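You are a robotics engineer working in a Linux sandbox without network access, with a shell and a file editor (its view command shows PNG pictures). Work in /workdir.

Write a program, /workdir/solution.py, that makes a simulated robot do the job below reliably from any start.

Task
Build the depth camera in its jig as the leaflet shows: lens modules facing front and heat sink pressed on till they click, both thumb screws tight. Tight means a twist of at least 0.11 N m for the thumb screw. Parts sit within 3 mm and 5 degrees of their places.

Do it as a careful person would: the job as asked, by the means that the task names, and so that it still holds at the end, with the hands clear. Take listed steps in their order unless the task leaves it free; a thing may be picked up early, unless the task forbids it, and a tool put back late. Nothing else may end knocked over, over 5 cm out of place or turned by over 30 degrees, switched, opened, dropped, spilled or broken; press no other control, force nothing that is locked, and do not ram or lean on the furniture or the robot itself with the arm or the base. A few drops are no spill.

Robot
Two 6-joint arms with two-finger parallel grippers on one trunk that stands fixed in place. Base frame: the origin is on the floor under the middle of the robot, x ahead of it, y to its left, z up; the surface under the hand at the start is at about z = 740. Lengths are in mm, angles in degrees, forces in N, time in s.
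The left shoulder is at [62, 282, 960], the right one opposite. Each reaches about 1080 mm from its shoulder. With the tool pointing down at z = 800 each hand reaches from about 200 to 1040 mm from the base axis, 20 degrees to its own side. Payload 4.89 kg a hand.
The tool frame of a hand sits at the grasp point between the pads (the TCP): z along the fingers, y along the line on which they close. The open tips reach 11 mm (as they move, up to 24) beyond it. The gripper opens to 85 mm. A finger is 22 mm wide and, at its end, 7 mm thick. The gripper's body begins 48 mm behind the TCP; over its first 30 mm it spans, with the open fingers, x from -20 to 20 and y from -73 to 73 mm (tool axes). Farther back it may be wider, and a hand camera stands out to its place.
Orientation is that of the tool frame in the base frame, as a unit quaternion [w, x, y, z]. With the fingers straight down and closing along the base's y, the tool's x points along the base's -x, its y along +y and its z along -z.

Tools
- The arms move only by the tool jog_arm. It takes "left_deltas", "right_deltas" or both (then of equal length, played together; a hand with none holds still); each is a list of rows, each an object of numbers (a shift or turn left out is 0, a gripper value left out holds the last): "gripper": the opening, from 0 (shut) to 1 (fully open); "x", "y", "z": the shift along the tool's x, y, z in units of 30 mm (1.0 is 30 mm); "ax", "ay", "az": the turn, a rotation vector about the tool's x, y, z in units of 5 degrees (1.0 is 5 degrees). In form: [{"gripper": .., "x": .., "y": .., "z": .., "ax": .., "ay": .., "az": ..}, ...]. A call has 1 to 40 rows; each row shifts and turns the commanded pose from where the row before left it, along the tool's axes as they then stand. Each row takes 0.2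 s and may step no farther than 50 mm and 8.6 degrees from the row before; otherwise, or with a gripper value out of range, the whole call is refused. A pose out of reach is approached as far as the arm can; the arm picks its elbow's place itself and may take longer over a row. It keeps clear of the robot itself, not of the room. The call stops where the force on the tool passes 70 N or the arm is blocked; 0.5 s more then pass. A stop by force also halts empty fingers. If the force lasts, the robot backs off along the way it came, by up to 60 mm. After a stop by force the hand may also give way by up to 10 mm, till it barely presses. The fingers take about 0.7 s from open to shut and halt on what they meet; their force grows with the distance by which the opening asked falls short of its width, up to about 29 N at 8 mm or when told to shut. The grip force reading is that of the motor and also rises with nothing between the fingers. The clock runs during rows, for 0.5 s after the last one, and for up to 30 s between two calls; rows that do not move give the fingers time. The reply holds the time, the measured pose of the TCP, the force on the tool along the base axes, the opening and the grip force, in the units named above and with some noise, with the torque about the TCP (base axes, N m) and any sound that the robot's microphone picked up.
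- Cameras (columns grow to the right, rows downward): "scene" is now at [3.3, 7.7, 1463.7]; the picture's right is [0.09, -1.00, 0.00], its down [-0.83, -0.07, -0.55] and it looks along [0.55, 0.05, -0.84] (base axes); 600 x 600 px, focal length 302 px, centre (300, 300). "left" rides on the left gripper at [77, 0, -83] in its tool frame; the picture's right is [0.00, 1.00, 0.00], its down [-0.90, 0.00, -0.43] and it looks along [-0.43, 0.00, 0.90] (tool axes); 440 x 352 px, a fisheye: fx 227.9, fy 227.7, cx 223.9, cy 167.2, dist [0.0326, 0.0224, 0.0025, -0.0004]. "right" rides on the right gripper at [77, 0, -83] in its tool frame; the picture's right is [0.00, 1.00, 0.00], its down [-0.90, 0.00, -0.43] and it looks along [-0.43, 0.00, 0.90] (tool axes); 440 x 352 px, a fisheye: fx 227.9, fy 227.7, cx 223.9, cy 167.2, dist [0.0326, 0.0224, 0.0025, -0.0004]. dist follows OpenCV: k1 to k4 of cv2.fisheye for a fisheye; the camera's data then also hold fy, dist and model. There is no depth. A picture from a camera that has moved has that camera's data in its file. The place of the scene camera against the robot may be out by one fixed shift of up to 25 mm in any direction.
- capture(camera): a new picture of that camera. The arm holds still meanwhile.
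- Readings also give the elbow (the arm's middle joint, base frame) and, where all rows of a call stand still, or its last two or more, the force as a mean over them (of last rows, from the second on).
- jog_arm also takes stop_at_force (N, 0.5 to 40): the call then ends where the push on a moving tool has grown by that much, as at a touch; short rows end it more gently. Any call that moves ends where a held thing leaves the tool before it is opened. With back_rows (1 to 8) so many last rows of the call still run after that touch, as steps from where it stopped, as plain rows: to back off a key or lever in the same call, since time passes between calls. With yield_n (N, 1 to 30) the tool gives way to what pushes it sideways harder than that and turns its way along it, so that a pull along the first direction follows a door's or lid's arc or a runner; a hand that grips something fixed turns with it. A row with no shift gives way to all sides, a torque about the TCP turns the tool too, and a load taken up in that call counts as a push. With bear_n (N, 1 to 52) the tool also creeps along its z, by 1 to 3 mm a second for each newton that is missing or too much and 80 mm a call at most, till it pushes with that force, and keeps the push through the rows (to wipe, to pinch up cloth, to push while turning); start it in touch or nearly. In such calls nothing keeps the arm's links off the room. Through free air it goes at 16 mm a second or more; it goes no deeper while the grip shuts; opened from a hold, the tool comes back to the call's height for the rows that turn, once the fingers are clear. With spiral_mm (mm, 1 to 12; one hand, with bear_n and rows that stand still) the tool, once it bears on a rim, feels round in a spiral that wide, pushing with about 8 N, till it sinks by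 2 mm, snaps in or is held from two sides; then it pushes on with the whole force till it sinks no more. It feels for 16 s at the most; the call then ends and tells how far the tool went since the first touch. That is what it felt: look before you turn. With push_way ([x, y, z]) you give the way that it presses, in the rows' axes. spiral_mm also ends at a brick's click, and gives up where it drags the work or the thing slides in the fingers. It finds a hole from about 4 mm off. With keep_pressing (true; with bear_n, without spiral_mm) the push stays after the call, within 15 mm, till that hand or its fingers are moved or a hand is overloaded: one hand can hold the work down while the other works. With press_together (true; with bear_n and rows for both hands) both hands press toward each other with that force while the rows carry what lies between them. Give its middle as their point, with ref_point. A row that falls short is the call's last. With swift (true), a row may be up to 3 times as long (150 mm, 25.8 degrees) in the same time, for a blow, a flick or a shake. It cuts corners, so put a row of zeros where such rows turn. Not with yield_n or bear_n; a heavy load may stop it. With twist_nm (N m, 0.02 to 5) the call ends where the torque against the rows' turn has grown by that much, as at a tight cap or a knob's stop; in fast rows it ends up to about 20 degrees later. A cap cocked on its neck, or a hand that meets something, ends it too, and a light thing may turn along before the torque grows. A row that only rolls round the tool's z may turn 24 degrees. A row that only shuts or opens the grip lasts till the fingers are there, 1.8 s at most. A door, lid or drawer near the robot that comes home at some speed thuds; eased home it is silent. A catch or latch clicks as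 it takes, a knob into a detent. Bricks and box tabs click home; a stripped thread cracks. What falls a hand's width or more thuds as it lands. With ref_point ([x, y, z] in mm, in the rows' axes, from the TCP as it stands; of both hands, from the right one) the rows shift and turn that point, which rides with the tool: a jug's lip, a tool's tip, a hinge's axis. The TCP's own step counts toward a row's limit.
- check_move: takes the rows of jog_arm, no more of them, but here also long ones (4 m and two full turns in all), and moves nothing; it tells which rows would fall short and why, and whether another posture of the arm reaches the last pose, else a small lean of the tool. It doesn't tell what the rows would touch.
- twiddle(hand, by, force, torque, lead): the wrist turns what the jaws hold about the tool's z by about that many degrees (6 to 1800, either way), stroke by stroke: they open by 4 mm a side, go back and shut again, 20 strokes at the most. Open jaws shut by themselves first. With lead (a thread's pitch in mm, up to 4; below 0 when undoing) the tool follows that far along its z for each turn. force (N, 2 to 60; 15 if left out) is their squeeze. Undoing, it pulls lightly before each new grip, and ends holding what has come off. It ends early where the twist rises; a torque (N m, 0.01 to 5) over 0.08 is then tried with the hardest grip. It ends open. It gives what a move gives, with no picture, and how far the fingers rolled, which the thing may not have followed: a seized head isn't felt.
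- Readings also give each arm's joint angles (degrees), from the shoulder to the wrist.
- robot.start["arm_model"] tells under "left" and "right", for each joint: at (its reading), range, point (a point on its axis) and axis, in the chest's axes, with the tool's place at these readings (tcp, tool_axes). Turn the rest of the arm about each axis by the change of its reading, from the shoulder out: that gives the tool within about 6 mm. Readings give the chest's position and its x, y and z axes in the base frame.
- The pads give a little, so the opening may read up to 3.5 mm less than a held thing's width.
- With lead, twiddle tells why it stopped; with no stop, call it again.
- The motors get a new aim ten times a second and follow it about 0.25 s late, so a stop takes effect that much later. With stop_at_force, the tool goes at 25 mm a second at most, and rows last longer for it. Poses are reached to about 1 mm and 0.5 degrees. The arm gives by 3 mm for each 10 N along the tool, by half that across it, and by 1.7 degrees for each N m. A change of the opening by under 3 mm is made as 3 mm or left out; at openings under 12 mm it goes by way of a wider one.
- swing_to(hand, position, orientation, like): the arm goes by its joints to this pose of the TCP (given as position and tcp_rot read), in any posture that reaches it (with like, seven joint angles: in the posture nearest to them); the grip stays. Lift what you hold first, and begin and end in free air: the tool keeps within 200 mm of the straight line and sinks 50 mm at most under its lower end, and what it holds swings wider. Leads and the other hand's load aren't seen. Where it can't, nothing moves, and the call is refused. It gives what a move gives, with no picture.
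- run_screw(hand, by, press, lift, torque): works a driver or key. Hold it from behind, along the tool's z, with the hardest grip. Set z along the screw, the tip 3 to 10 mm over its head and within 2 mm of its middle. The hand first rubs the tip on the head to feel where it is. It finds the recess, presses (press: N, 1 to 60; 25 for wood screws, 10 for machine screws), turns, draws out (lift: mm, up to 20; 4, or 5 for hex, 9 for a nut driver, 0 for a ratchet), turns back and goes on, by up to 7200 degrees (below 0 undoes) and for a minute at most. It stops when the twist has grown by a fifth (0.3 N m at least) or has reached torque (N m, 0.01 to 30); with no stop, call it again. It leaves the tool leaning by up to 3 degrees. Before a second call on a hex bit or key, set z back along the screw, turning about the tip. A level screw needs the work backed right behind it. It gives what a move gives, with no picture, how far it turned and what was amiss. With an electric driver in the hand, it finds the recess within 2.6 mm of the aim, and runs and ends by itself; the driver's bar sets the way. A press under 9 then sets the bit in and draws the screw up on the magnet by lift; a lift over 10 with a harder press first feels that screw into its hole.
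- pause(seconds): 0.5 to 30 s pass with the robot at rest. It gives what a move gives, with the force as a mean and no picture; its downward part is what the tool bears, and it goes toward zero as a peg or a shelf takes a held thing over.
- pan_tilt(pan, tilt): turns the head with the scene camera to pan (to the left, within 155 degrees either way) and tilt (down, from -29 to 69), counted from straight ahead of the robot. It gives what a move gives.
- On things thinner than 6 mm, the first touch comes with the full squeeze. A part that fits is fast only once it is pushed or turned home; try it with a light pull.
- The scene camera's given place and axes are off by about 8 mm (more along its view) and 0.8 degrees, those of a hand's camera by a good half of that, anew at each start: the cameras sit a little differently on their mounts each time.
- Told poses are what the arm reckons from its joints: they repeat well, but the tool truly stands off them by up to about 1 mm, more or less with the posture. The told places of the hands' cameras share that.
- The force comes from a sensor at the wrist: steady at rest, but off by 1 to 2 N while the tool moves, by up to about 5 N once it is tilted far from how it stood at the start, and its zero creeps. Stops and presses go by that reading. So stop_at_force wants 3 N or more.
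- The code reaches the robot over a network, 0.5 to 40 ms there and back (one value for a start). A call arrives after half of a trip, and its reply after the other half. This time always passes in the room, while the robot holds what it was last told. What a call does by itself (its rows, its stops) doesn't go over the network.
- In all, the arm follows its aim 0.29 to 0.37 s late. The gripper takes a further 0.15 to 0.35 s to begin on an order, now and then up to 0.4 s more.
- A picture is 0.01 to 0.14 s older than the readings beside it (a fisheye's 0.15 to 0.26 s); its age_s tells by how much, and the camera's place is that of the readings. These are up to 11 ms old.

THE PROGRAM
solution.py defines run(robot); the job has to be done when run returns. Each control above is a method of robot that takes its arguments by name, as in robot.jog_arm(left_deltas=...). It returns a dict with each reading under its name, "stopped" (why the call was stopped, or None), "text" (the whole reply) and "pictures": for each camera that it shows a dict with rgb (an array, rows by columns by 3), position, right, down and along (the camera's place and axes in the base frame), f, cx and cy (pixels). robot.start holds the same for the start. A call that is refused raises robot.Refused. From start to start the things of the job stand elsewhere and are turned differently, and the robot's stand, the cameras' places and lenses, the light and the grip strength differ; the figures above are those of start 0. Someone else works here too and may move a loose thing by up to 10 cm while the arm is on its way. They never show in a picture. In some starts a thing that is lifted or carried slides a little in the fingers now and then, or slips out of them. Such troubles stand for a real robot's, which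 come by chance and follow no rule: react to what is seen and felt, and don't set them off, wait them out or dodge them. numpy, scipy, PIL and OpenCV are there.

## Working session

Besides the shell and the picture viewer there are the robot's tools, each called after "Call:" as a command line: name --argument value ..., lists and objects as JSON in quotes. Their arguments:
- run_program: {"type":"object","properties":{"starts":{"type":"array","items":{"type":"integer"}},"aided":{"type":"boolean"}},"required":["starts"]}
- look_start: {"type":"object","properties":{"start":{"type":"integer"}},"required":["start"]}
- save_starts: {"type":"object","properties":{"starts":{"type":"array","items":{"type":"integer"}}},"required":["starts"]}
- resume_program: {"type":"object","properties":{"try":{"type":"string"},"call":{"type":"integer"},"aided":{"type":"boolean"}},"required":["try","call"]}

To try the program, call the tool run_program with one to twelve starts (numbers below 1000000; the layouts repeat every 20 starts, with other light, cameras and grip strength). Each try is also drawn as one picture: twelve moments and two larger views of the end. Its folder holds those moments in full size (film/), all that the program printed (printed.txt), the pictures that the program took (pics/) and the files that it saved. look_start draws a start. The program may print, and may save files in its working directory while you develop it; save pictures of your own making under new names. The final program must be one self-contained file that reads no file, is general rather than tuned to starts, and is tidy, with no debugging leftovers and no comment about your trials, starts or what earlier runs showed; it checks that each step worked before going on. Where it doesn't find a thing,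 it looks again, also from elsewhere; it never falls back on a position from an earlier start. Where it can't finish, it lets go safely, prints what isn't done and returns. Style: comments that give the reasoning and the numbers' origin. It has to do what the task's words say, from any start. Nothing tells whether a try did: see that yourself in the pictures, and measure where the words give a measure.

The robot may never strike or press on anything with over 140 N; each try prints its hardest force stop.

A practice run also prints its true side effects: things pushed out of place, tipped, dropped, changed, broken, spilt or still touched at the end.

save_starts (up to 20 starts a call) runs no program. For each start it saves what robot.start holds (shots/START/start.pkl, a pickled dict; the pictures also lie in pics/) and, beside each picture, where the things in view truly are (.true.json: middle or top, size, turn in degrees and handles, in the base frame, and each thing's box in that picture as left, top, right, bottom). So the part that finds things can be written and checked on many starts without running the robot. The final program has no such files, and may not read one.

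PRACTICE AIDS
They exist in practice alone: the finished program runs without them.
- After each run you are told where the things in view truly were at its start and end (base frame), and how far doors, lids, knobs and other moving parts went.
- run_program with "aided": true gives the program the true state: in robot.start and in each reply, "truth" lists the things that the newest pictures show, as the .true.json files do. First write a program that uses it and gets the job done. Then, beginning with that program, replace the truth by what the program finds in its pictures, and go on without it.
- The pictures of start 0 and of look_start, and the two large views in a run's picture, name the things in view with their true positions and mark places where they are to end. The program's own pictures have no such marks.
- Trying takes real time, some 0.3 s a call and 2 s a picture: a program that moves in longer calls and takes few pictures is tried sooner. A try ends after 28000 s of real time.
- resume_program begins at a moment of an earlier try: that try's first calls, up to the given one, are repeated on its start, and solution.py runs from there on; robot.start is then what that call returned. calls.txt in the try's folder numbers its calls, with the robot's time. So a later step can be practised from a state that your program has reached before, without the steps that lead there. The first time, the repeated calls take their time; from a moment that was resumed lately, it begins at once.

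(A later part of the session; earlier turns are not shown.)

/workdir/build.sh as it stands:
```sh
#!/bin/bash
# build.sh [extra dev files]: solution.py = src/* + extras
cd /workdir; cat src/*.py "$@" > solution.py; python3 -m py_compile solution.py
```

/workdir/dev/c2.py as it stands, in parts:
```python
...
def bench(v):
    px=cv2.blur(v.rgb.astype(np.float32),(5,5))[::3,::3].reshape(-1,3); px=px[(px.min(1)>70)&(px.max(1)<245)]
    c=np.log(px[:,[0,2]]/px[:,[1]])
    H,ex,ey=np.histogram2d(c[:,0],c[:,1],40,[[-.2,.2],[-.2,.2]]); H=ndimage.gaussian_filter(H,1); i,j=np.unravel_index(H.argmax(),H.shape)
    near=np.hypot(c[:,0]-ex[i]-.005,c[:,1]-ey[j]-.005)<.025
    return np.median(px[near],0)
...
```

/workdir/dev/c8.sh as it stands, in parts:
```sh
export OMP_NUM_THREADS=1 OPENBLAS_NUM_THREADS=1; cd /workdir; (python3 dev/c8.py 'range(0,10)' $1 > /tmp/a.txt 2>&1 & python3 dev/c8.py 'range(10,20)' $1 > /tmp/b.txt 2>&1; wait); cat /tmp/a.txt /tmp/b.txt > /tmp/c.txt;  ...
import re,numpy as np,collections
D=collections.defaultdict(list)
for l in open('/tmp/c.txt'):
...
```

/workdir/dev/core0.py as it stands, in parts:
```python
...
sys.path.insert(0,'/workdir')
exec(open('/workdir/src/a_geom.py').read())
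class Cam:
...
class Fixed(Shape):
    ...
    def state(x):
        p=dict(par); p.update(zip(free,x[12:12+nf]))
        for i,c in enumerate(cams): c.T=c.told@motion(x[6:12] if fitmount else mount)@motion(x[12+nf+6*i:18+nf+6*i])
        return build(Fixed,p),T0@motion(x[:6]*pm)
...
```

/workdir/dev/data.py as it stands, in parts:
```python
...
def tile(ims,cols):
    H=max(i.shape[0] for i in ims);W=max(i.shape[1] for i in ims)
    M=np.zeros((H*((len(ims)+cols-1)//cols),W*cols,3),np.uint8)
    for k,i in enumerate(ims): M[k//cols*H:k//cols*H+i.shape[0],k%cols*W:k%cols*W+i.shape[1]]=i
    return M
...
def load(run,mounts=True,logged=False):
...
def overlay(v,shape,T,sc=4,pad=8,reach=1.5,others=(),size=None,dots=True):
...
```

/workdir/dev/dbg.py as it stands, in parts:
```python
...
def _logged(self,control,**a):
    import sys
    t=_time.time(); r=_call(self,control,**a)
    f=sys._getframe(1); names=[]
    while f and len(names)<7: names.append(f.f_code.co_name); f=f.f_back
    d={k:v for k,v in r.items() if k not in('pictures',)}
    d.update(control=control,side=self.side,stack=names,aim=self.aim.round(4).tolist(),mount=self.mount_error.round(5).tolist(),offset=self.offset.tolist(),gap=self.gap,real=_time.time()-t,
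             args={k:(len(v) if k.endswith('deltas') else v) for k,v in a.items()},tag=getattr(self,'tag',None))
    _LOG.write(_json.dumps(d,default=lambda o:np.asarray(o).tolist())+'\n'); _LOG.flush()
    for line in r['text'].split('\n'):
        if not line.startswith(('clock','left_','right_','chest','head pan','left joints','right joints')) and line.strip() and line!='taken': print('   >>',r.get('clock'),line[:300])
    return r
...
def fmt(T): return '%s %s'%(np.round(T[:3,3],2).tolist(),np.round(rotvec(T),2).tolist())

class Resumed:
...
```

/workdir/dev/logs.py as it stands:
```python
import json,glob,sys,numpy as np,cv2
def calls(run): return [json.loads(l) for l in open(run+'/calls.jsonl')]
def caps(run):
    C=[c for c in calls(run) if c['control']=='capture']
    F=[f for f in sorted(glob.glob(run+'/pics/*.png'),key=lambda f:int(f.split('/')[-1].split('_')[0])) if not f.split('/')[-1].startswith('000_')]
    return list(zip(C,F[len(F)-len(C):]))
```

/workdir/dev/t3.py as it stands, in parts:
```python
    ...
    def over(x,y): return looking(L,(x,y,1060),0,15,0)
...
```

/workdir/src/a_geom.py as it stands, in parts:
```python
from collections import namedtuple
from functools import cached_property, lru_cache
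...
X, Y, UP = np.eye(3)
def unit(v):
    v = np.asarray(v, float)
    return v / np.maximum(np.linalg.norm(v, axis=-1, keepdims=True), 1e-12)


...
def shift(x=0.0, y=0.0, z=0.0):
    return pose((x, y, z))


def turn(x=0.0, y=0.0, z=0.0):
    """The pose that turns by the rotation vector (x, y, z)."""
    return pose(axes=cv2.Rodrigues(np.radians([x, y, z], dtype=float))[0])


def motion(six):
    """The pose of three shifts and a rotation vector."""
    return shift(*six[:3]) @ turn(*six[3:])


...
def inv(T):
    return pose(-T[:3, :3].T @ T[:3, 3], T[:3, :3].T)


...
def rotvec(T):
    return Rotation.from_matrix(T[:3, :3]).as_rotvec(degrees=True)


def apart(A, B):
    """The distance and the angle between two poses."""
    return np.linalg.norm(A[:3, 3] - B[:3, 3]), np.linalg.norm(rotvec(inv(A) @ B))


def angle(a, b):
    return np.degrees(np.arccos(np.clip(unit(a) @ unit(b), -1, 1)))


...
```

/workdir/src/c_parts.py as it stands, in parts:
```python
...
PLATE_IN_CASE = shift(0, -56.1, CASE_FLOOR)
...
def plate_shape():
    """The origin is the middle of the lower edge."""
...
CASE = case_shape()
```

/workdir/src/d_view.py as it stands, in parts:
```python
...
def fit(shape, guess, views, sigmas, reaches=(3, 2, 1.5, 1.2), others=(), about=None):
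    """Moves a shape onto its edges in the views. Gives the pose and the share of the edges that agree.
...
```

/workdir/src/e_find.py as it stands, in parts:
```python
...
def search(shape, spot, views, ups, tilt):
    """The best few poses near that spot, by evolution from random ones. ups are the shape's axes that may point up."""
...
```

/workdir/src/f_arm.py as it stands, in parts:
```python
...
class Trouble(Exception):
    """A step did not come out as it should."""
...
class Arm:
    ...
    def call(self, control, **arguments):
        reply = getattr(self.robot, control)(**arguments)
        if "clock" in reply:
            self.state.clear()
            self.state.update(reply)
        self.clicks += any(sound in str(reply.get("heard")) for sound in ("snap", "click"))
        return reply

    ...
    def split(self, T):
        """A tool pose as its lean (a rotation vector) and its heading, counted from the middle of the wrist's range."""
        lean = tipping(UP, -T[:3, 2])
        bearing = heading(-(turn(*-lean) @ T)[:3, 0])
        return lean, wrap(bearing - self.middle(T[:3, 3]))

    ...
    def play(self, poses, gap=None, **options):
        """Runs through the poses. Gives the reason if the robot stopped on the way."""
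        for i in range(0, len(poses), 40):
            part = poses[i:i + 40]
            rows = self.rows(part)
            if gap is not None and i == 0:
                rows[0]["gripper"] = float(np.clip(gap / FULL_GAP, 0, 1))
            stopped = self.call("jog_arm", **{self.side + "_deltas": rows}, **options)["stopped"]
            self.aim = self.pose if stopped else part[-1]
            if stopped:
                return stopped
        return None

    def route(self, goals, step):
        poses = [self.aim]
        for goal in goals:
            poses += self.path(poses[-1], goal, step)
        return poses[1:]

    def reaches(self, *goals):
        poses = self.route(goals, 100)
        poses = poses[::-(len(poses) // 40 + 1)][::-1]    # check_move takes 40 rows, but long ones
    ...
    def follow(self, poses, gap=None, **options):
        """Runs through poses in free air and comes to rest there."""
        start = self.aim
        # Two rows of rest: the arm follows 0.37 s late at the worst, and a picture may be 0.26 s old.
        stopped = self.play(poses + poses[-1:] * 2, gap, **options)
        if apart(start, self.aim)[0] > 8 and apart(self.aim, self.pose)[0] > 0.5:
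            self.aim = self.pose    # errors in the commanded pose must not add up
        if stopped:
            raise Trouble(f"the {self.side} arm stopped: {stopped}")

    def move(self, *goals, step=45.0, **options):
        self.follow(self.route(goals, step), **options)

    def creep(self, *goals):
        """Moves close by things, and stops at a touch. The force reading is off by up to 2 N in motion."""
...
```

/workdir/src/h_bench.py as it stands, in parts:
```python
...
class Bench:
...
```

```bash
cd /workdir && ls runs/006_start19 runs/005_start19; grep -n -i "snap" -B7 runs/006_start19/printed.txt | cut -c1-130 | tail -22; ls start0/pics; python3 - <<'E'
import json
print(json.dumps(json.load(open('/workdir/runs/009_start0/calls.jsonl').readline() and __import__('io').StringIO(open('/workdir/runs/009_start0/calls.jsonl').readlines()[3])).get('truth',[])[:3]) if False else '')
L=[json.loads(l) for l in open('/workdir/runs/014_start22/calls.jsonl')]
print([k for k in L[0].keys()]); print(L[0].get('truth'))
L=[json.loads(l) for l in open('/workdir/runs/'+[d for d in __import__('os').listdir('/workdir/runs') if d.startswith('009')][0]+'/calls.jsonl')]
for c in L:
    if c.get('truth'): print(c['truth'][:2]); break
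E
```

```text
runs/005_start19:
calls.txt
film
film.png
pics
printed.txt
solution.py

runs/006_start19:
calls.jsonl
calls.txt
film
film.png
pics
printed.txt
solution.py
98-  h 0.98  z 792.60 aimz 786.40 dxy [ 0.9 -0.3] F [-1.55  0.16 13.37] gap 21.6 29.9
99-  h 0.98  z 792.60 aimz 785.20 dxy [ 0.8 -0.2] F [-0.06 -0.22 15.15] gap 21.6 30.1
100-  h 0.78  z 792.40 aimz 784.00 dxy [ 0.7 -0.5] F [-0.47  2.   17.32] gap 21.6 29.9
101:   >> 144.2 heard: snap
--
124-  h 1.21  z 792.60 aimz 791.59 dxy [-0.42 -0.69] F [0.08 0.41 1.42] gap 21.6 29.7
125-  h 1.11  z 792.50 aimz 790.39 dxy [-0.42 -0.79] F [-0.36  0.82  4.44] gap 21.6 29.5
126-  h 0.81  z 792.20 aimz 789.19 dxy [-0.52  0.01] F [-0.84 -0.84  6.43] gap 21.6 29.2
127-  h 0.71  z 792.10 aimz 787.99 dxy [-0.42 -0.19] F [-1.44  1.41  8.78] gap 21.6 29.9
128-  h 0.71  z 792.10 aimz 786.79 dxy [-0.42 -0.09] F [-1.94 -0.28 10.75] gap 21.6 29.3
129-  h 0.61  z 792.00 aimz 785.59 dxy [-0.42 -0.29] F [-2.6   2.18 13.29] gap 21.6 30.0
130-  h 0.51  z 791.90 aimz 784.39 dxy [-0.42 -0.29] F [-3.49  0.71 16.96] gap 21.6 30.3
131:   >> 184.8 heard: snap
--
154-  h 0.32  z 791.00 aimz 789.60 dxy [ 0.8 -0.4] F [0.15 0.55 4.47] gap 36.0 29.6
155-  h 0.22  z 790.90 aimz 788.40 dxy [ 1.  -0.6] F [-0.73  0.97  6.82] gap 36.0 29.5
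156-  h 0.22  z 790.90 aimz 787.20 dxy [ 0.9 -0.7] F [0.58 0.94 8.6 ] gap 36.0 29.8
157-  h 0.12  z 790.80 aimz 786.00 dxy [ 0.8 -0.9] F [ 0.26  1.18 10.42] gap 36.0 29.2
158-  h 0.02  z 790.70 aimz 784.80 dxy [ 0.8 -0.8] F [ 1.000e-02 -3.000e-01  1.235e+01] gap 36.0 29.3
159-  h 0.02  z 790.70 aimz 783.60 dxy [ 0.7 -1. ] F [-0.41  1.78 14.63] gap 36.0 29.4
160-  h -0.18  z 790.50 aimz 782.40 dxy [ 0.8 -1. ] F [-0.64  0.17 16.41] gap 36.0 29.7
161:   >> 226.8 heard: snap
000_left.json
000_left.png
000_right.json
000_right.png
000_scene.json
000_scene.png

['stopped', 'text', 'clock', 'left_position', 'left_tcp_rot', 'left_ft_force', 'left_mean force', 'left_torque', 'left_finger_gap', 'left_finger_force', 'left_joint angles', 'left_elbow', 'right_position', 'right_tcp_rot', 'right_ft_force', 'right_mean force', 'right_torque', 'right_finger_gap', 'right_finger_force', 'right_joint angles', 'right_elbow', "left joints allow a turn about the tool's z of", 'chest position', 'chest axes', 'head pan, tilt', 'truth', 'control', 'side', 'stack', 'aim', 'mount', 'offset', 'gap', 'real', 'args', 'tag']
[{'name': 'circuit board', 'centre': [642.0, 176.0, 761.0], 'size': [84.0, 82.0, 16.0], 'yaw': 53.0, 'tilt': 0, 'foot_top_z': [753.0, 769.0]}, {'name': 'face plate', 'centre': [586.0, -233.0, 761.0], 'size': [95.0, 4.0, 32.0], 'yaw': -96.0, 'tilt': 0, 'foot_top_z': [745.0, 776.0]}, {'name': 'camera cover', 'centre': [721.0, -201.0, 755.0], 'size': [103.0, 122.0, 20.0], 'yaw': -80.0, 'tilt': 0, 'foot_top_z': [745.0, 765.0]}, {'name': 'lens module', 'centre': [540.0, 153.0, 754.0], 'size': [18.0, 22.0, 19.0], 'yaw': -98.0, 'tilt': 0, 'foot_top_z': [745.0, 764.0]}, {'name': 'lens module', 'centre': [573.0, 298.0, 754.0], 'size': [18.0, 22.0, 19.0], 'yaw': -2.0, 'tilt': 0, 'foot_top_z':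 [745.0, 764.0]}, {'name': 'lens module', 'centre': [549.0, 217.0, 754.0], 'size': [18.0, 22.0, 19.0], 'yaw': -98.0, 'tilt': 0, 'foot_top_z': [745.0, 764.0]}, {'name': 'heat sink', 'centre': [659.0, 268.0, 754.0], 'size': [36.0, 18.0, 18.0], 'yaw': -98.0, 'tilt': 0, 'foot_top_z': [745.0, 763.0]}, {'name': 'thumb screw', 'centre': [661.0, -344.0, 763.0], 'size': [18.0, 18.0, 23.0], 'yaw': 38.0, 'tilt': 1, 'foot_top_z': [752.0, 775.0]}, {'name': 'thumb screw', 'centre': [729.0, -332.0, 756.0], 'size': [18.0, 18.0, 23.0], 'yaw': -98.0, 'tilt': 0, 'foot_top_z': [745.0, 768.0]}, {'name': 'parts pad', 'centre': [611.0, 209.0, 746.0], 'size': [230.0, 200.0, 13.0], 'yaw': -98.0, 'tilt': 0, 'foot_top_z': [740.0, 753.0]}, {'name': 'parts pad', 'centre': [658.0, -271.0, 750.0], 'size': [230.0, 200.0, 21.0], 'yaw': -96.0, 'tilt': 0, 'foot_top_z': [740.0, 761.0]}, {'name': 'black plug', 'centre': [630.0, 459.0, 746.0], 'size': [13.0, 12.0, 50.0], 'yaw': -90.0, 'tilt': 90, 'foot_top_z': [740.0, 752.0]}, {'name': 'camera case', 'centre': [695.0, -20.0, 768.0], 'size': [103.0, 122.0, 36.0], 'yaw': -90.0, 'tilt': 0, 'foot_top_z': [750.0, 786.0]}, {'name': 'treat box lid flap', 'centre': [660.0, -439.0, 741.0], 'handles': [[660.0, -427.0, 741.0]], 'moves': 'turns', 'axis': [1.0, 0.0, 0.0], 'pivot': [660.0, -459.0, 741.0], 'now': 0.0, 'shut_open': [90.0, 0.0]}, {'name': 'black lead', 'centre': [537.0, 505.0, 743.0], 'corners': [[499.0, 540.0, 742.0], [500.0, 471.0, 742.0], [607.0, 459.0, 746.0], [607.0, 551.0, 746.0]], 'top_z': 746.0}, {'name': 'camera leaflet', 'centre': [950.0, -86.0, 873.0], 'size': [420.0, 193.0, 265.0], 'yaw': -83.0, 'tilt': 0, 'foot_top_z': [740.0, 1005.0]}]
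[{'name': 'circuit board', 'centre': [565.0, -59.0, 748.0], 'size': [84.0, 82.0, 16.0], 'yaw': -157.0, 'tilt': 0, 'foot_top_z': [740.0, 756.0]}, {'name': 'face plate', 'centre': [585.0, -269.0, 761.0], 'size': [95.0, 4.0, 32.0], 'yaw': -101.0, 'tilt': 0, 'foot_top_z': [745.0, 776.0]}]
```

```bash
cd /workdir && grep -n "spiral" runs/013_start26/calls.txt | cut -c1-200; grep -n "spiral" -B3 runs/013_start26/calls.txt | cut -c1-140 | head -12
python3 - <<'E'
p='/workdir/src/f_arm.py'; s=open(p).read()
old=s[s.index("            stopped = self.call(\"jog_arm\""):s.index("    def route(")]
new='''            stopped = self.call("jog_arm", **{self.side + "_deltas": rows}, **options)["stopped"]
            if not stopped:
                self.aim = part[-1]
                continue
            # After a touch the commanded pose stays on the row's line; after any other stop it is the measured one.
            row = min(int(re.search(r"row (\\d+)|$", stopped)[1] or 1), len(part))
            before, after = ([self.aim] + part)[row - 1:row + 1]
            way = unit((after - before)[:3, 3])
            on_line = shift(*way * (way @ (self.pose - after)[:3, 3])) @ after
            self.aim = on_line if "row's line" in stopped and max(apart(on_line, self.pose)) < 1.5 else self.pose
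            return stopped
        return None

'''
s=s.replace(old,new)
old=s[s.index("        start = self.aim\n        # Two rows"):s.index("    def move(")]
new='''        # Two rows of rest: the arm follows 0.37 s late at the worst, and a picture may be 0.26 s old.
        stopped = self.play(poses + poses[-1:] * 2, gap, **options)
        if stopped:
            raise Trouble(f"the {self.side} arm stopped: {stopped}")
        # Errors in the commanded pose must not add up. But each pose is also missed by up to 0.5 mm at random,
        # so only a part of a small difference is taken over.
        off = inv(self.aim) @ self.pose
        gains = (0.4, 0.2) if max(apart(self.aim, self.pose)) < 1.5 else (1, 1)
        self.aim = self.aim @ motion([*gains[0] * off[:3, 3], *gains[1] * rotvec(off)])

'''
s=s.replace(old,new)
open(p,'w').write(s)
p='/workdir/src/a_geom.py'; s=open(p).read()
s=s.replace("from collections import namedtuple","import re\nfrom collections import namedtuple"); open(p,'w').write(s)
E
python3 - <<'E'
import json
for l in open('/workdir/runs/013_start26/calls.jsonl'):
    c=json.loads(l)
    if c.get('stopped'): print(repr(c['stopped'])); print([t for t in c['text'].split('\n') if 'stopped' in t]); break
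E
```

```text
"stopped in row 9 (left hand): the force on the tool changed by as much as was asked; the commanded pose now lies on the row's line, as far along as the tool got"
["stopped in row 9 (left hand): the force on the tool changed by as much as was asked; the commanded pose now lies on the row's line, as far along as the tool got"]
```

```bash
cd /workdir && sed -n 1,3p runs/013_start26/calls.txt | cut -c1-200; python3 - <<'E'
import json
for k,l in enumerate(open('/workdir/runs/013_start26/calls.jsonl')):
    c=json.loads(l)
    if 'lower' in c['stack'][:2] or 'spiral_mm' in c['args']: print(k+1,c.get('clock'),c['stack'][:3],c['args'],c[c['side']+'_position'])
E
grep -E "^ *(15[0-9]|16[0-9])\b" runs/013_start26/calls.txt | cut -c1-80 | head -20
```

```text
1 2.1 s jog_arm
2 4.1 s jog_arm
3 4.1 s capture
47 90.8 ['play', 'lower', 'insert'] {'left_deltas': 9, 'stop_at_force': 4} [591.8, 129.2, 789.3]
74 132.7 ['play', 'lower', 'insert'] {'left_deltas': 7, 'stop_at_force': 4} [557.8, 159.6, 790.9]
118 200.9 ['play', 'lower', 'insert'] {'left_deltas': 7, 'stop_at_force': 4} [557.8, 128.3, 791.5]
149 249.7 ['play', 'lower', 'insert'] {'left_deltas': 7, 'stop_at_force': 4} [557.5, 97.2, 792.3]
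180 295.6 ['play', 'lower', 'insert'] {'left_deltas': 7, 'stop_at_force': 4} [613.7, 128.4, 792.5]
181 303.9 ['play', 'insert', 'attempt'] {'left_deltas': 2, 'bear_n': 9, 'spiral_mm': 3, 'push_way': [-0.0020079638566505805, 0.0019919641446453965, 0.9999960000719987]} [613.3, 132.0, 792.5]
213 352.3 ['play', 'lower', 'insert'] {'right_deltas': 31, 'stop_at_force': 4} [539.1, 134.9, 834.3]
214 365.4 ['play', 'insert', 'attempt'] {'right_deltas': 2, 'bear_n': 9, 'spiral_mm': 3, 'push_way': [-0.029692167528229563, -0.001498109361983425, 0.9995579677316444]} [539.1, 131.2, 801.9]
257 431.0 ['play', 'lower', 'insert'] {'right_deltas': 9, 'stop_at_force': 4} [593.9, 130.3, 816.6]
284 479.6 ['play', 'lower', 'insert'] {'right_deltas': 12, 'stop_at_force': 4} [643.2, 169.5, 821.6]
313 682.2 ['play', 'lower', 'insert'] {'right_deltas': 12, 'stop_at_force': 4} [644.0, 89.9, 821.4]
150 251.0 s jog_arm
151 252.3 s jog_arm
152 253.7 s jog_arm
153 254.8 s jog_arm
154 256.1 s jog_arm
155 258.0 s jog_arm
156 258.1 s check_move
157 260.8 s jog_arm
158 260.8 s capture
159 260.8 s check_move
160 264.8 s jog_arm
161 264.8 s capture
162 265.0 s check_move
163 268.3 s jog_arm
164 268.4 s capture
165 268.4 s check_move
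166 271.3 s jog_arm
167 271.3 s capture
168 271.4 s check_move
169 274.3 s jog_arm
```

```bash
cd /workdir && cat > dev/x2.py <<'E'

def run(robot):
    robot=Resumed(robot); bench=Bench(robot); arm=bench.arms['left']
    T0=arm.pose; print(fmt(T0), arm.bias)
    for dx,dy in [(0,0),(-1,0),(-2,0),(-3,0),(1,0),(2,0),(3,0),(0,-1),(0,-2),(0,-3),(0,1),(0,2),(0,3),(-1,-1),(-1,1),(1,1),(1,-1),(0,0)]:
        G=shift(dx,dy,0)@T0
        arm.follow([shift(z=4)@shift(0,0,T0[2,3]-arm.aim[2,3])@arm.aim,shift(z=4)@G])
        idle=arm.force
        st=arm.play([shift(z=z)@G for z in np.arange(3,-5,-0.7)],stop_at_force=3)
        print((dx,dy),(arm.pose-T0)[:3,3].round(2),(arm.force-idle).round(1),arm.state['left_torque'],bool(st))
E
sed -i 's/^    for line in r\[.text.\].split(.\\n.):$/    for line in ([] if control=="check_move" else r["text"].split("\\n")):/' dev/dbg.py
sed -i "s/'right joints')) and line.strip()/'right joints','stopped in row','strokes')) and line.strip()/" dev/dbg.py; grep -n "for line\|right joints" dev/dbg.py; ./build.sh dev/dbg.py dev/x2.py
```

```text
16:    for line in ([] if control=="check_move" else r["text"].split("\n")):
17:        if not line.startswith(('clock','left_','right_','chest','head pan','left joints','right joints','stopped in row','strokes')) and line.strip() and line!='taken': print('   >>',r.get('clock'),line[:300])
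```

Call:
resume_program --try "013_start26" --call 180

```text
start 26: the program ran to its end; ended at 361 s after 40 calls; force stops 0; side effects: kit sink is still touched; picture: runs/015_start26/film.png
truly, at the start (base frame, mm): circuit board middle [459.0, 175.0, 753.0], turned -63.0 degrees; face plate middle [451.0, -81.0, 761.0], turned -95.0 degrees; camera cover middle [606.0, -52.0, 754.0], turned -19.0 degrees; lens module middle [510.0, 325.0, 754.0], turned -95.0 degrees; lens module middle [521.0, 455.0, 754.0], turned -95.0 degrees; lens module middle [515.0, 390.0, 754.0], turned -95.0 degrees; heat sink middle [623.0, 446.0, 754.0], turned -95.0 degrees; thumb screw middle [517.0, -192.0, 763.0], turned 85.0 degrees; thumb screw middle [576.0, -197.0, 763.0], turned 85.0 degrees; parts pad middle [523.0, -117.0, 750.0], turned -95.0 degrees; camera case middle [595.0, 130.0, 768.0], turned -90.0 degrees; parts pad middle [578.0, 385.0, 746.0], turned -95.0 degrees; black plug middle [530.0, 609.0, 746.0], turned -90.0 degrees; camera leaflet middle [824.0, 98.0, 873.0], turned -93.0 degrees; treat box lid flap middle [560.0, -289.0, 741.0], turned to 0.0 degrees (shut 90.0, open 0.0); black plug middle [530.0, 701.0, 746.0], turned -90.0 degrees
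truly, at the end (base frame, mm): circuit board middle [587.0, 129.0, 766.0], turned -90.0 degrees; face plate middle [451.0, -81.0, 761.0], turned -95.0 degrees; camera cover middle [606.0, -52.0, 754.0], turned -19.0 degrees; lens module middle [557.0, 159.0, 770.0], turned -90.0 degrees; lens module middle [557.0, 129.0, 770.0], turned -90.0 degrees; lens module middle [557.0, 99.0, 770.0], turned -91.0 degrees; heat sink middle [614.0, 128.0, 771.0], turned -90.0 degrees; thumb screw middle [517.0, -192.0, 763.0], turned 85.0 degrees; thumb screw middle [576.0, -197.0, 763.0], turned 85.0 degrees; camera case middle [595.0, 129.0, 768.0], turned -90.0 degrees; camera leaflet middle [824.0, 98.0, 873.0], turned -93.0 degrees; treat box left back ear middle [440.0, -496.0, 741.0], turned to 0.0 degrees (shut 90.0, open 0.0); parts pad middle [578.0, 385.0, 746.0], turned -95.0 degrees; parts pad middle [523.0, -117.0, 750.0], turned -95.0 degrees; treat box left lid wing middle [449.0, -387.0, 741.0], turned to 0.0 degrees (shut 90.0, open 0.0); treat box left side middle [439.0, -607.0, 741.0], turned to 0.0 degrees (shut 90.0, open 0.0)
truly, parts that move: treat box lid flap turns from 90 (shut) to 0 (open) degrees: 0 at the start, 0 to 0 on the way, 0 at the end; treat box lid turns from 90 (shut) to 0 (open) degrees: 0 at the start, 0 to 0 on the way, 0 at the end; treat box right lid wing turns from 90 (shut) to 0 (open) degrees: 0 at the start, 0 to 0 on the way, 0 at the end; treat box left back ear turns from 90 (shut) to 0 (open) degrees: 0 at the start, 0 to 0 on the way, 0 at the end; treat box left lid wing turns from 90 (shut) to 0 (open) degrees: 0 at the start, 0 to 0 on the way, 0 at the end; treat box left side turns from 90 (shut) to 0 (open) degrees: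 0 at the start, 0 to 0 on the way, 0 at the end; treat box back wall turns from 90 (shut) to 0 (open) degrees: -0 at the start, -0 to -0 on the way, -0 at the end
[614.48, 128.38, 793.08] [0.54, -179.88, 0.18] [ 1.27601958 -0.01521514  0.57917494]
(0, 0) [0.3 0.  0.2] [ 0.5 -0.1  0.1] [-0.04, -0.01, 0.0] True
(-1, 0) [-0.3  0.6  2. ] [ 3.1 -0.1  0.3] [-0.02, -0.11, 0.01] True
(-2, 0) [-2.9  0.   0.7] [-0.3  0.3  0.9] [-0.07, -0.05, 0.0] True
(-3, 0) [-3.6  0.4  0.8] [0.5 0.1 0.1] [-0.04, 0.05, -0.01] True
(1, 0) [0.5 0.4 0. ] [0.2 0.5 1.4] [-0.12, -0.01, 0.0] True
(2, 0) [1.9 0.2 0.1] [ 0.2 -0.1  1.1] [-0.05, 0.0, 0.0] True
(3, 0) [3.1 0.4 0.1] [ 0.1 -0.4  1.8] [-0.13, 0.05, -0.01] True
(0, -1) [ 0.  -0.7  0.7] [ 0.2 -0.1  0.6] [-0.06, 0.08, 0.01] True
(0, -2) [-0.4 -2.3  0.8] [-0.1 -0.4  1.2] [-0.01, -0.01, 0.0] True
(0, -3) [-0.1 -3.1  1. ] [-0.   0.4  1.7] [-0.07, 0.01, 0.01] True
(0, 1) [-0.5  1.1  1. ] [-0.6 -0.4  0.1] [-0.08, 0.0, 0.0] True
(0, 2) [0.  2.  0.8] [ 0.  -0.3  0.8] [0.03, 0.04, 0.0] True
(0, 3) [0.3 3.1 0.8] [-0.5  0.3  0.8] [-0.09, -0.04, 0.01] True
(-1, -1) [-1.2 -0.5  0.8] [-0.2 -0.2  0.4] [-0.03, -0.03, 0.01] True
(-1, 1) [-1.4  1.1  0.8] [0.6 0.  1.2] [-0.07, 0.06, 0.0] True
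(1, 1) [ 1.3  0.4 -0.1] [ 0.6 -0.2  1.2] [-0.05, 0.01, 0.0] True
(1, -1) [1. 0. 0.] [0.2 1.6 1.1] [-0.13, 0.01, 0.0] True
(0, 0) [ 0.1 -0.2 -0.1] [0.3 0.5 1.4] [-0.12, -0.01, 0.0] True
```

```bash
cd /workdir && cat > dev/r4.py <<'E'
exec(open('/workdir/dev/data.py').read())
ims=[]
for run,cx,cy in(('runs/013_start27',695,80),('runs/013_start23',545,-20)):
    arms,V=load(run,logged=True); case=shift(cx,cy,750)@turn(z=-90)
    W=[v for v in V if v.arm.side=='right' and 'confirm' in v.stack][:2]
    S=plate_shape(); T,s=fit(S,shift(z=2)@case@PLATE_IN_CASE,W,[2,2,2,1.5,1.5,2],others=[(CASE,case)]); print(fmt(inv(case@PLATE_IN_CASE)@T),s)
    ims+=[overlay(v,S,T,size=620,others=[(CASE,case)],dots=d) for v,d in zip([W[0],W[0]],(1,0))]
cv2.imwrite('v/a.png',tile(ims,2))
E
python3 dev/r4.py
```

```text
[0.28, -0.98, 2.45] [0.18, 0.03, 0.47] 0.7787059880686056
[0.1, -1.91, 2.99] [-0.14, -0.1, -0.14] 0.816932830728924
```

View /workdir/v/a.png

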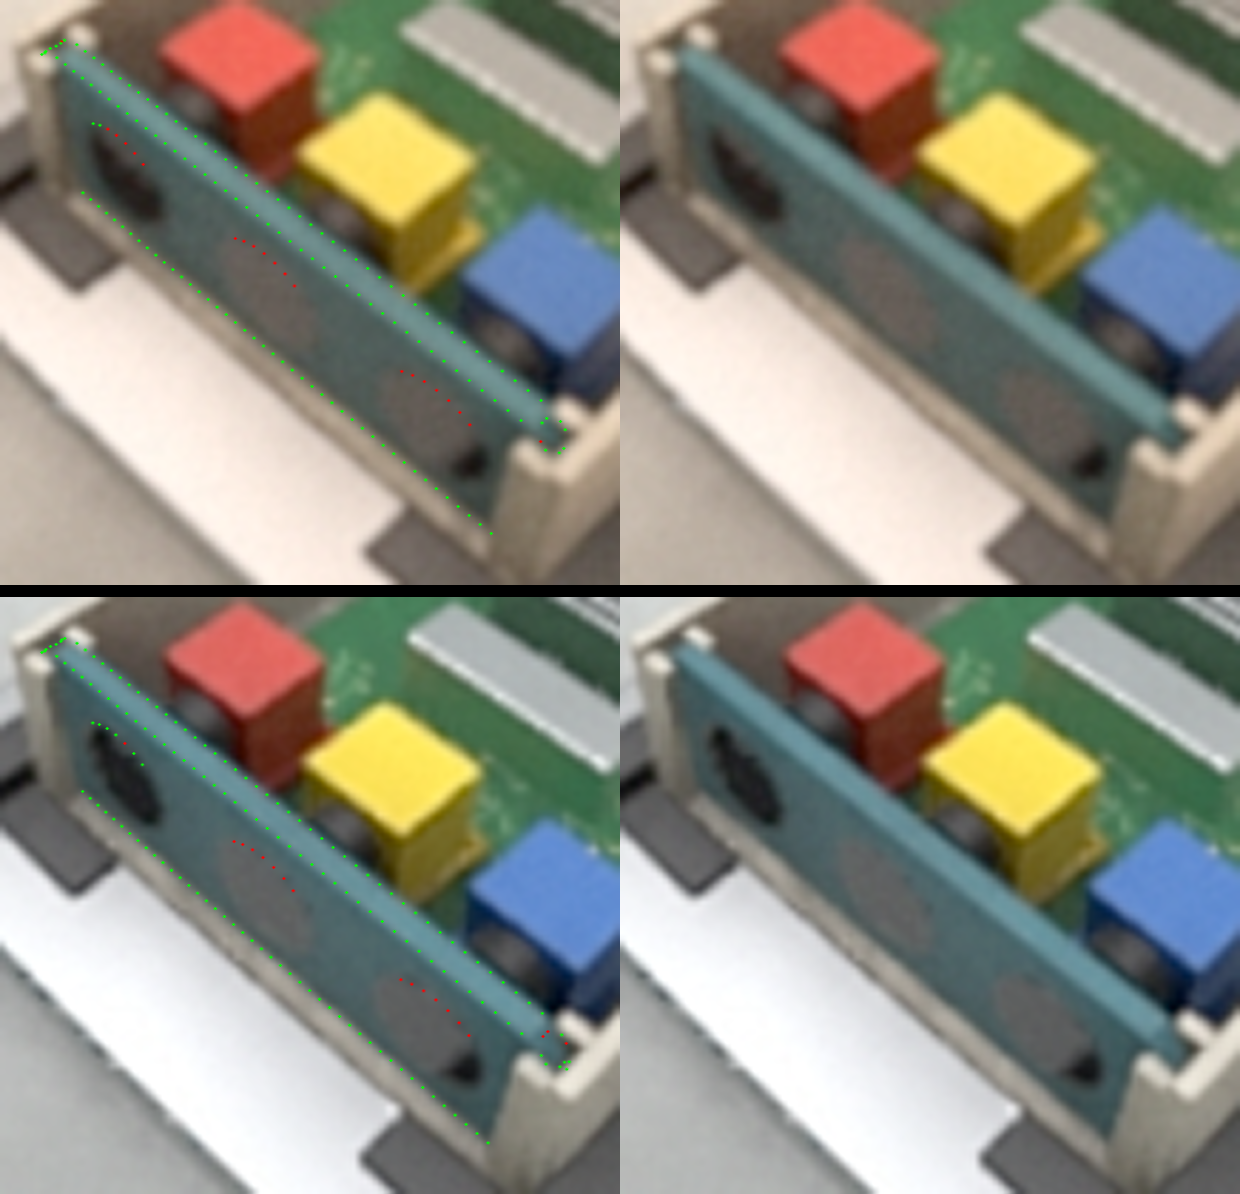

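```bash
cd /workdir && sed -n 1,23p dev/c8.py; cat dev/c8.sh; python3 - <<'E'
import pickle,glob,numpy as np
for f in sorted(glob.glob('/tmp/R8_*')):
    R=pickle.load(open(f,'rb')); print(f,len(R), type(R), str(R[0] if isinstance(R,list) else list(R.items())[0])[:200])
E
```

```text
exec(open('/workdir/dev/data.py').read())
PADS=pickle.load(open('dev/pads.pkl','rb')); PADS={k:shift(z=745-T[2,3])@T for k,T in PADS.items()}; PS={k:pad_shape(k) for k in('left','right')}
TRUE={Board:'circuit board',Lens:'lens module',Sink:'heat sink',Plate:'face plate',Cover:'camera cover',Screw:'thumb screw'}
def truths(V,name):
    d={}
    for v in V:
        for t in v.truth:
            if t['name']==name: d.setdefault(tuple(t['centre']),t)
    return list(d.values())
parts=parts_in_order(None); R={}
for s in eval(sys.argv[1]):
    arms,V=load(s); oth=[(PS[a],PADS[s,a]) for a in PS]+[(CASE,arms['left'].case)]
    for p in parts[:-1]:
        if len(sys.argv)>2 and sys.argv[2] not in p.name: continue
        n=TRUE[type(p)]
        for tag in sorted({v.tag for v in V if v.tag.startswith('close:'+n)}):
            vs=[v for v in V if v.tag==tag]; P=np.array(eval(tag.split(':')[2]))
            if n=='lens module' and sample(vs[1].paints[p.paint],vs[1].project(P[None]+[0,0,5])[None])[0,0,0]<0: continue
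            tr=[t for t in truths(vs,n) if np.linalg.norm(P-t['centre'])<3]; t=tr[0] if tr else dict(yaw=0,tilt=-1)
            t0=time.time(); T,sure=recognise(p,P+[3,-2,0],vs,oth,[PADS[s,a] for a in PS]); R[s,p.name,tag]=T
            print(s,p.name[:12].ljust(12),'d',np.round(apply(T,p.shape.centre)-P,1),'yaw %.1f'%wrap(heading(T[:3,0])-t['yaw']),'tilt %.1f/%s'%(angle(T[:3,2],UP),t['tilt']),'z %.1f'%T[2,3],'sure %.2f'%sure,'%.1fs'%(time.time()-t0),flush=True)
            if len(sys.argv)>3: print('    ',[(round(m,2),round(sh,2),round(angle(T[:3,2],UP)),round(float(over_ground(p.shape,T,[PADS[s,a] for a in PS])),1)) for m,sh,T in sorted(LAST,key=lambda r:-r[0])[:7]])
pickle.dump(R,open('/tmp/R8_%s.pkl'%sys.argv[1],'wb'))
export OMP_NUM_THREADS=1 OPENBLAS_NUM_THREADS=1; cd /workdir; (python3 dev/c8.py 'range(0,10)' $1 > /tmp/a.txt 2>&1 & python3 dev/c8.py 'range(10,20)' $1 > /tmp/b.txt 2>&1; wait); cat /tmp/a.txt /tmp/b.txt > /tmp/c.txt; python3 - <<'EOF2'
import re,numpy as np,collections
D=collections.defaultdict(list)
for l in open('/tmp/c.txt'):
    m=re.match(r'(\d+) (.{12}) d \[(.*)\] yaw (\S+) tilt (\S+)/(\S+) z (\S+) sure (\S+) (\S+)s',l)
    if not m: print(l); continue
    k=m[2].strip(); k='lens' if 'lens' in k else k; d=[float(x) for x in m[3].split()]; yaw=float(m[4]); 
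    if k in('heat sink',): yaw=(yaw+90)%180-90
    if 'thumb' in k: yaw=0
    row=d+[yaw,float(m[5])-float(m[6]),float(m[8]),float(m[9])]; D[k].append(row)
    if abs(row[3])>2.5 or abs(row[4])>2.5 or row[5]<.45 or np.hypot(*d[:2])>2.5: print(l.strip())
for k,v in D.items(): v=np.array(v); print(k,len(v),np.median(v,0).round(2),(1.5*np.median(abs(v-np.median(v,0)),0)).round(2))
EOF2
/tmp/R8_[12,13,4].pkl 6 <class 'dict'> ((12, 'left thumb screw', 'close:thumb screw:[668.0, -372.0, 749.0]'), array([[-3.25964739e-01, -8.64120962e-01, -3.83460495e-01,
         6.69657863e+02],
       [ 5.59669819e-01, -5.03284177e-01,  6
/tmp/R8_[18,1].pkl 2 <class 'dict'> ((18, 'face plate', 'close:face plate:[507.0, -151.0, 761.0]'), array([[ 8.82789596e-02,  9.85239335e-01, -1.46663827e-01,
         5.11776658e+02],
       [-9.95933141e-01,  8.99632485e-02,  4.877751
/tmp/R8_[5,8,12,16].pkl 4 <class 'dict'> ((5, 'red lens module', 'close:lens module:[393.0, 252.0, 749.0]'), array([[-1.13714461e-04,  9.96368223e-01,  8.51489965e-02,
         3.95467570e+02],
       [ 2.17258876e-05,  8.51489995e-02, -9.96
/tmp/R8_range(0,10).pkl 89 <class 'dict'> ((0, 'circuit board', 'close:circuit board:[773.0, 349.0, 751.0]'), array([[ 1.65318263e-01,  9.83439712e-01,  7.42711577e-02,
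         7.72450682e+02],
       [-9.86070526e-01,  1.66217590e-01, -6.05
/tmp/R8_range(10,20).pkl 90 <class 'dict'> ((10, 'circuit board', 'close:circuit board:[557.0, 337.0, 751.0]'), array([[ 3.76158759e-01,  9.26482086e-01, -1.16418654e-02,
         5.56576433e+02],
       [-9.23247817e-01,  3.75847130e-01,  7.9
```

```bash
cd /workdir && python3 - <<'E'
exec(open('/workdir/dev/data.py').read())
import collections
R={}
for f in('/tmp/R8_range(0,10).pkl','/tmp/R8_range(10,20).pkl'): R.update(pickle.load(open(f,'rb')))
pickle.dump(R,open('dev/R8.pkl','wb'))
D=collections.defaultdict(list)
for (s,n,tag),T in R.items():
    if angle(T[:3,2],UP)<1: D['lens' if 'lens' in n else n].append(round(float(T[2,3]),1))
for k,v in D.items(): print(k,sorted(v))
E
```

```text
lens [739.9, 740.1, 740.2, 740.4, 744.5, 744.6, 744.6, 744.8, 744.8, 744.8, 744.9, 744.9, 744.9, 744.9, 744.9, 744.9, 745.0, 745.0, 745.0, 745.0, 745.0, 745.0, 745.0, 745.0, 745.1, 745.1, 745.1, 745.1, 745.2, 745.2, 745.2, 745.2, 745.2, 745.3, 745.3, 745.3, 745.3, 745.3, 745.4, 745.4, 745.4, 745.4, 745.4, 745.4, 745.5, 745.5, 745.5, 745.6, 745.6, 745.6, 745.6, 745.7, 745.7, 745.7, 746.1]
heat sink [744.1, 744.2, 744.3, 744.3, 744.3, 744.4, 744.8, 744.8, 744.9, 744.9, 744.9, 745.0, 745.1, 745.2, 745.2, 745.3, 745.4, 745.4, 745.5, 745.8]
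face plate [744.5, 744.6, 744.6, 744.7, 744.8, 745.0, 745.0, 745.0, 745.1, 745.2, 745.3, 745.3, 745.3, 745.3, 745.4, 745.4, 745.4, 745.8, 746.0, 746.1]
left thumb screw [753.5, 753.8, 754.1, 754.1, 754.1, 754.2, 754.3, 754.4, 754.7, 760.6, 760.7, 760.7, 760.7, 760.9, 760.9, 761.0, 761.0, 761.1, 761.1, 761.1, 761.2, 761.2, 761.2, 761.2, 761.2, 761.3, 761.3, 761.4, 761.4, 761.6, 761.6]
circuit board [740.1, 740.3, 740.8, 753.2, 753.5]
cover [747.3, 751.6, 751.7, 751.7, 751.9, 751.9, 752.0, 752.0, 752.0, 752.0, 752.1, 752.2]
```

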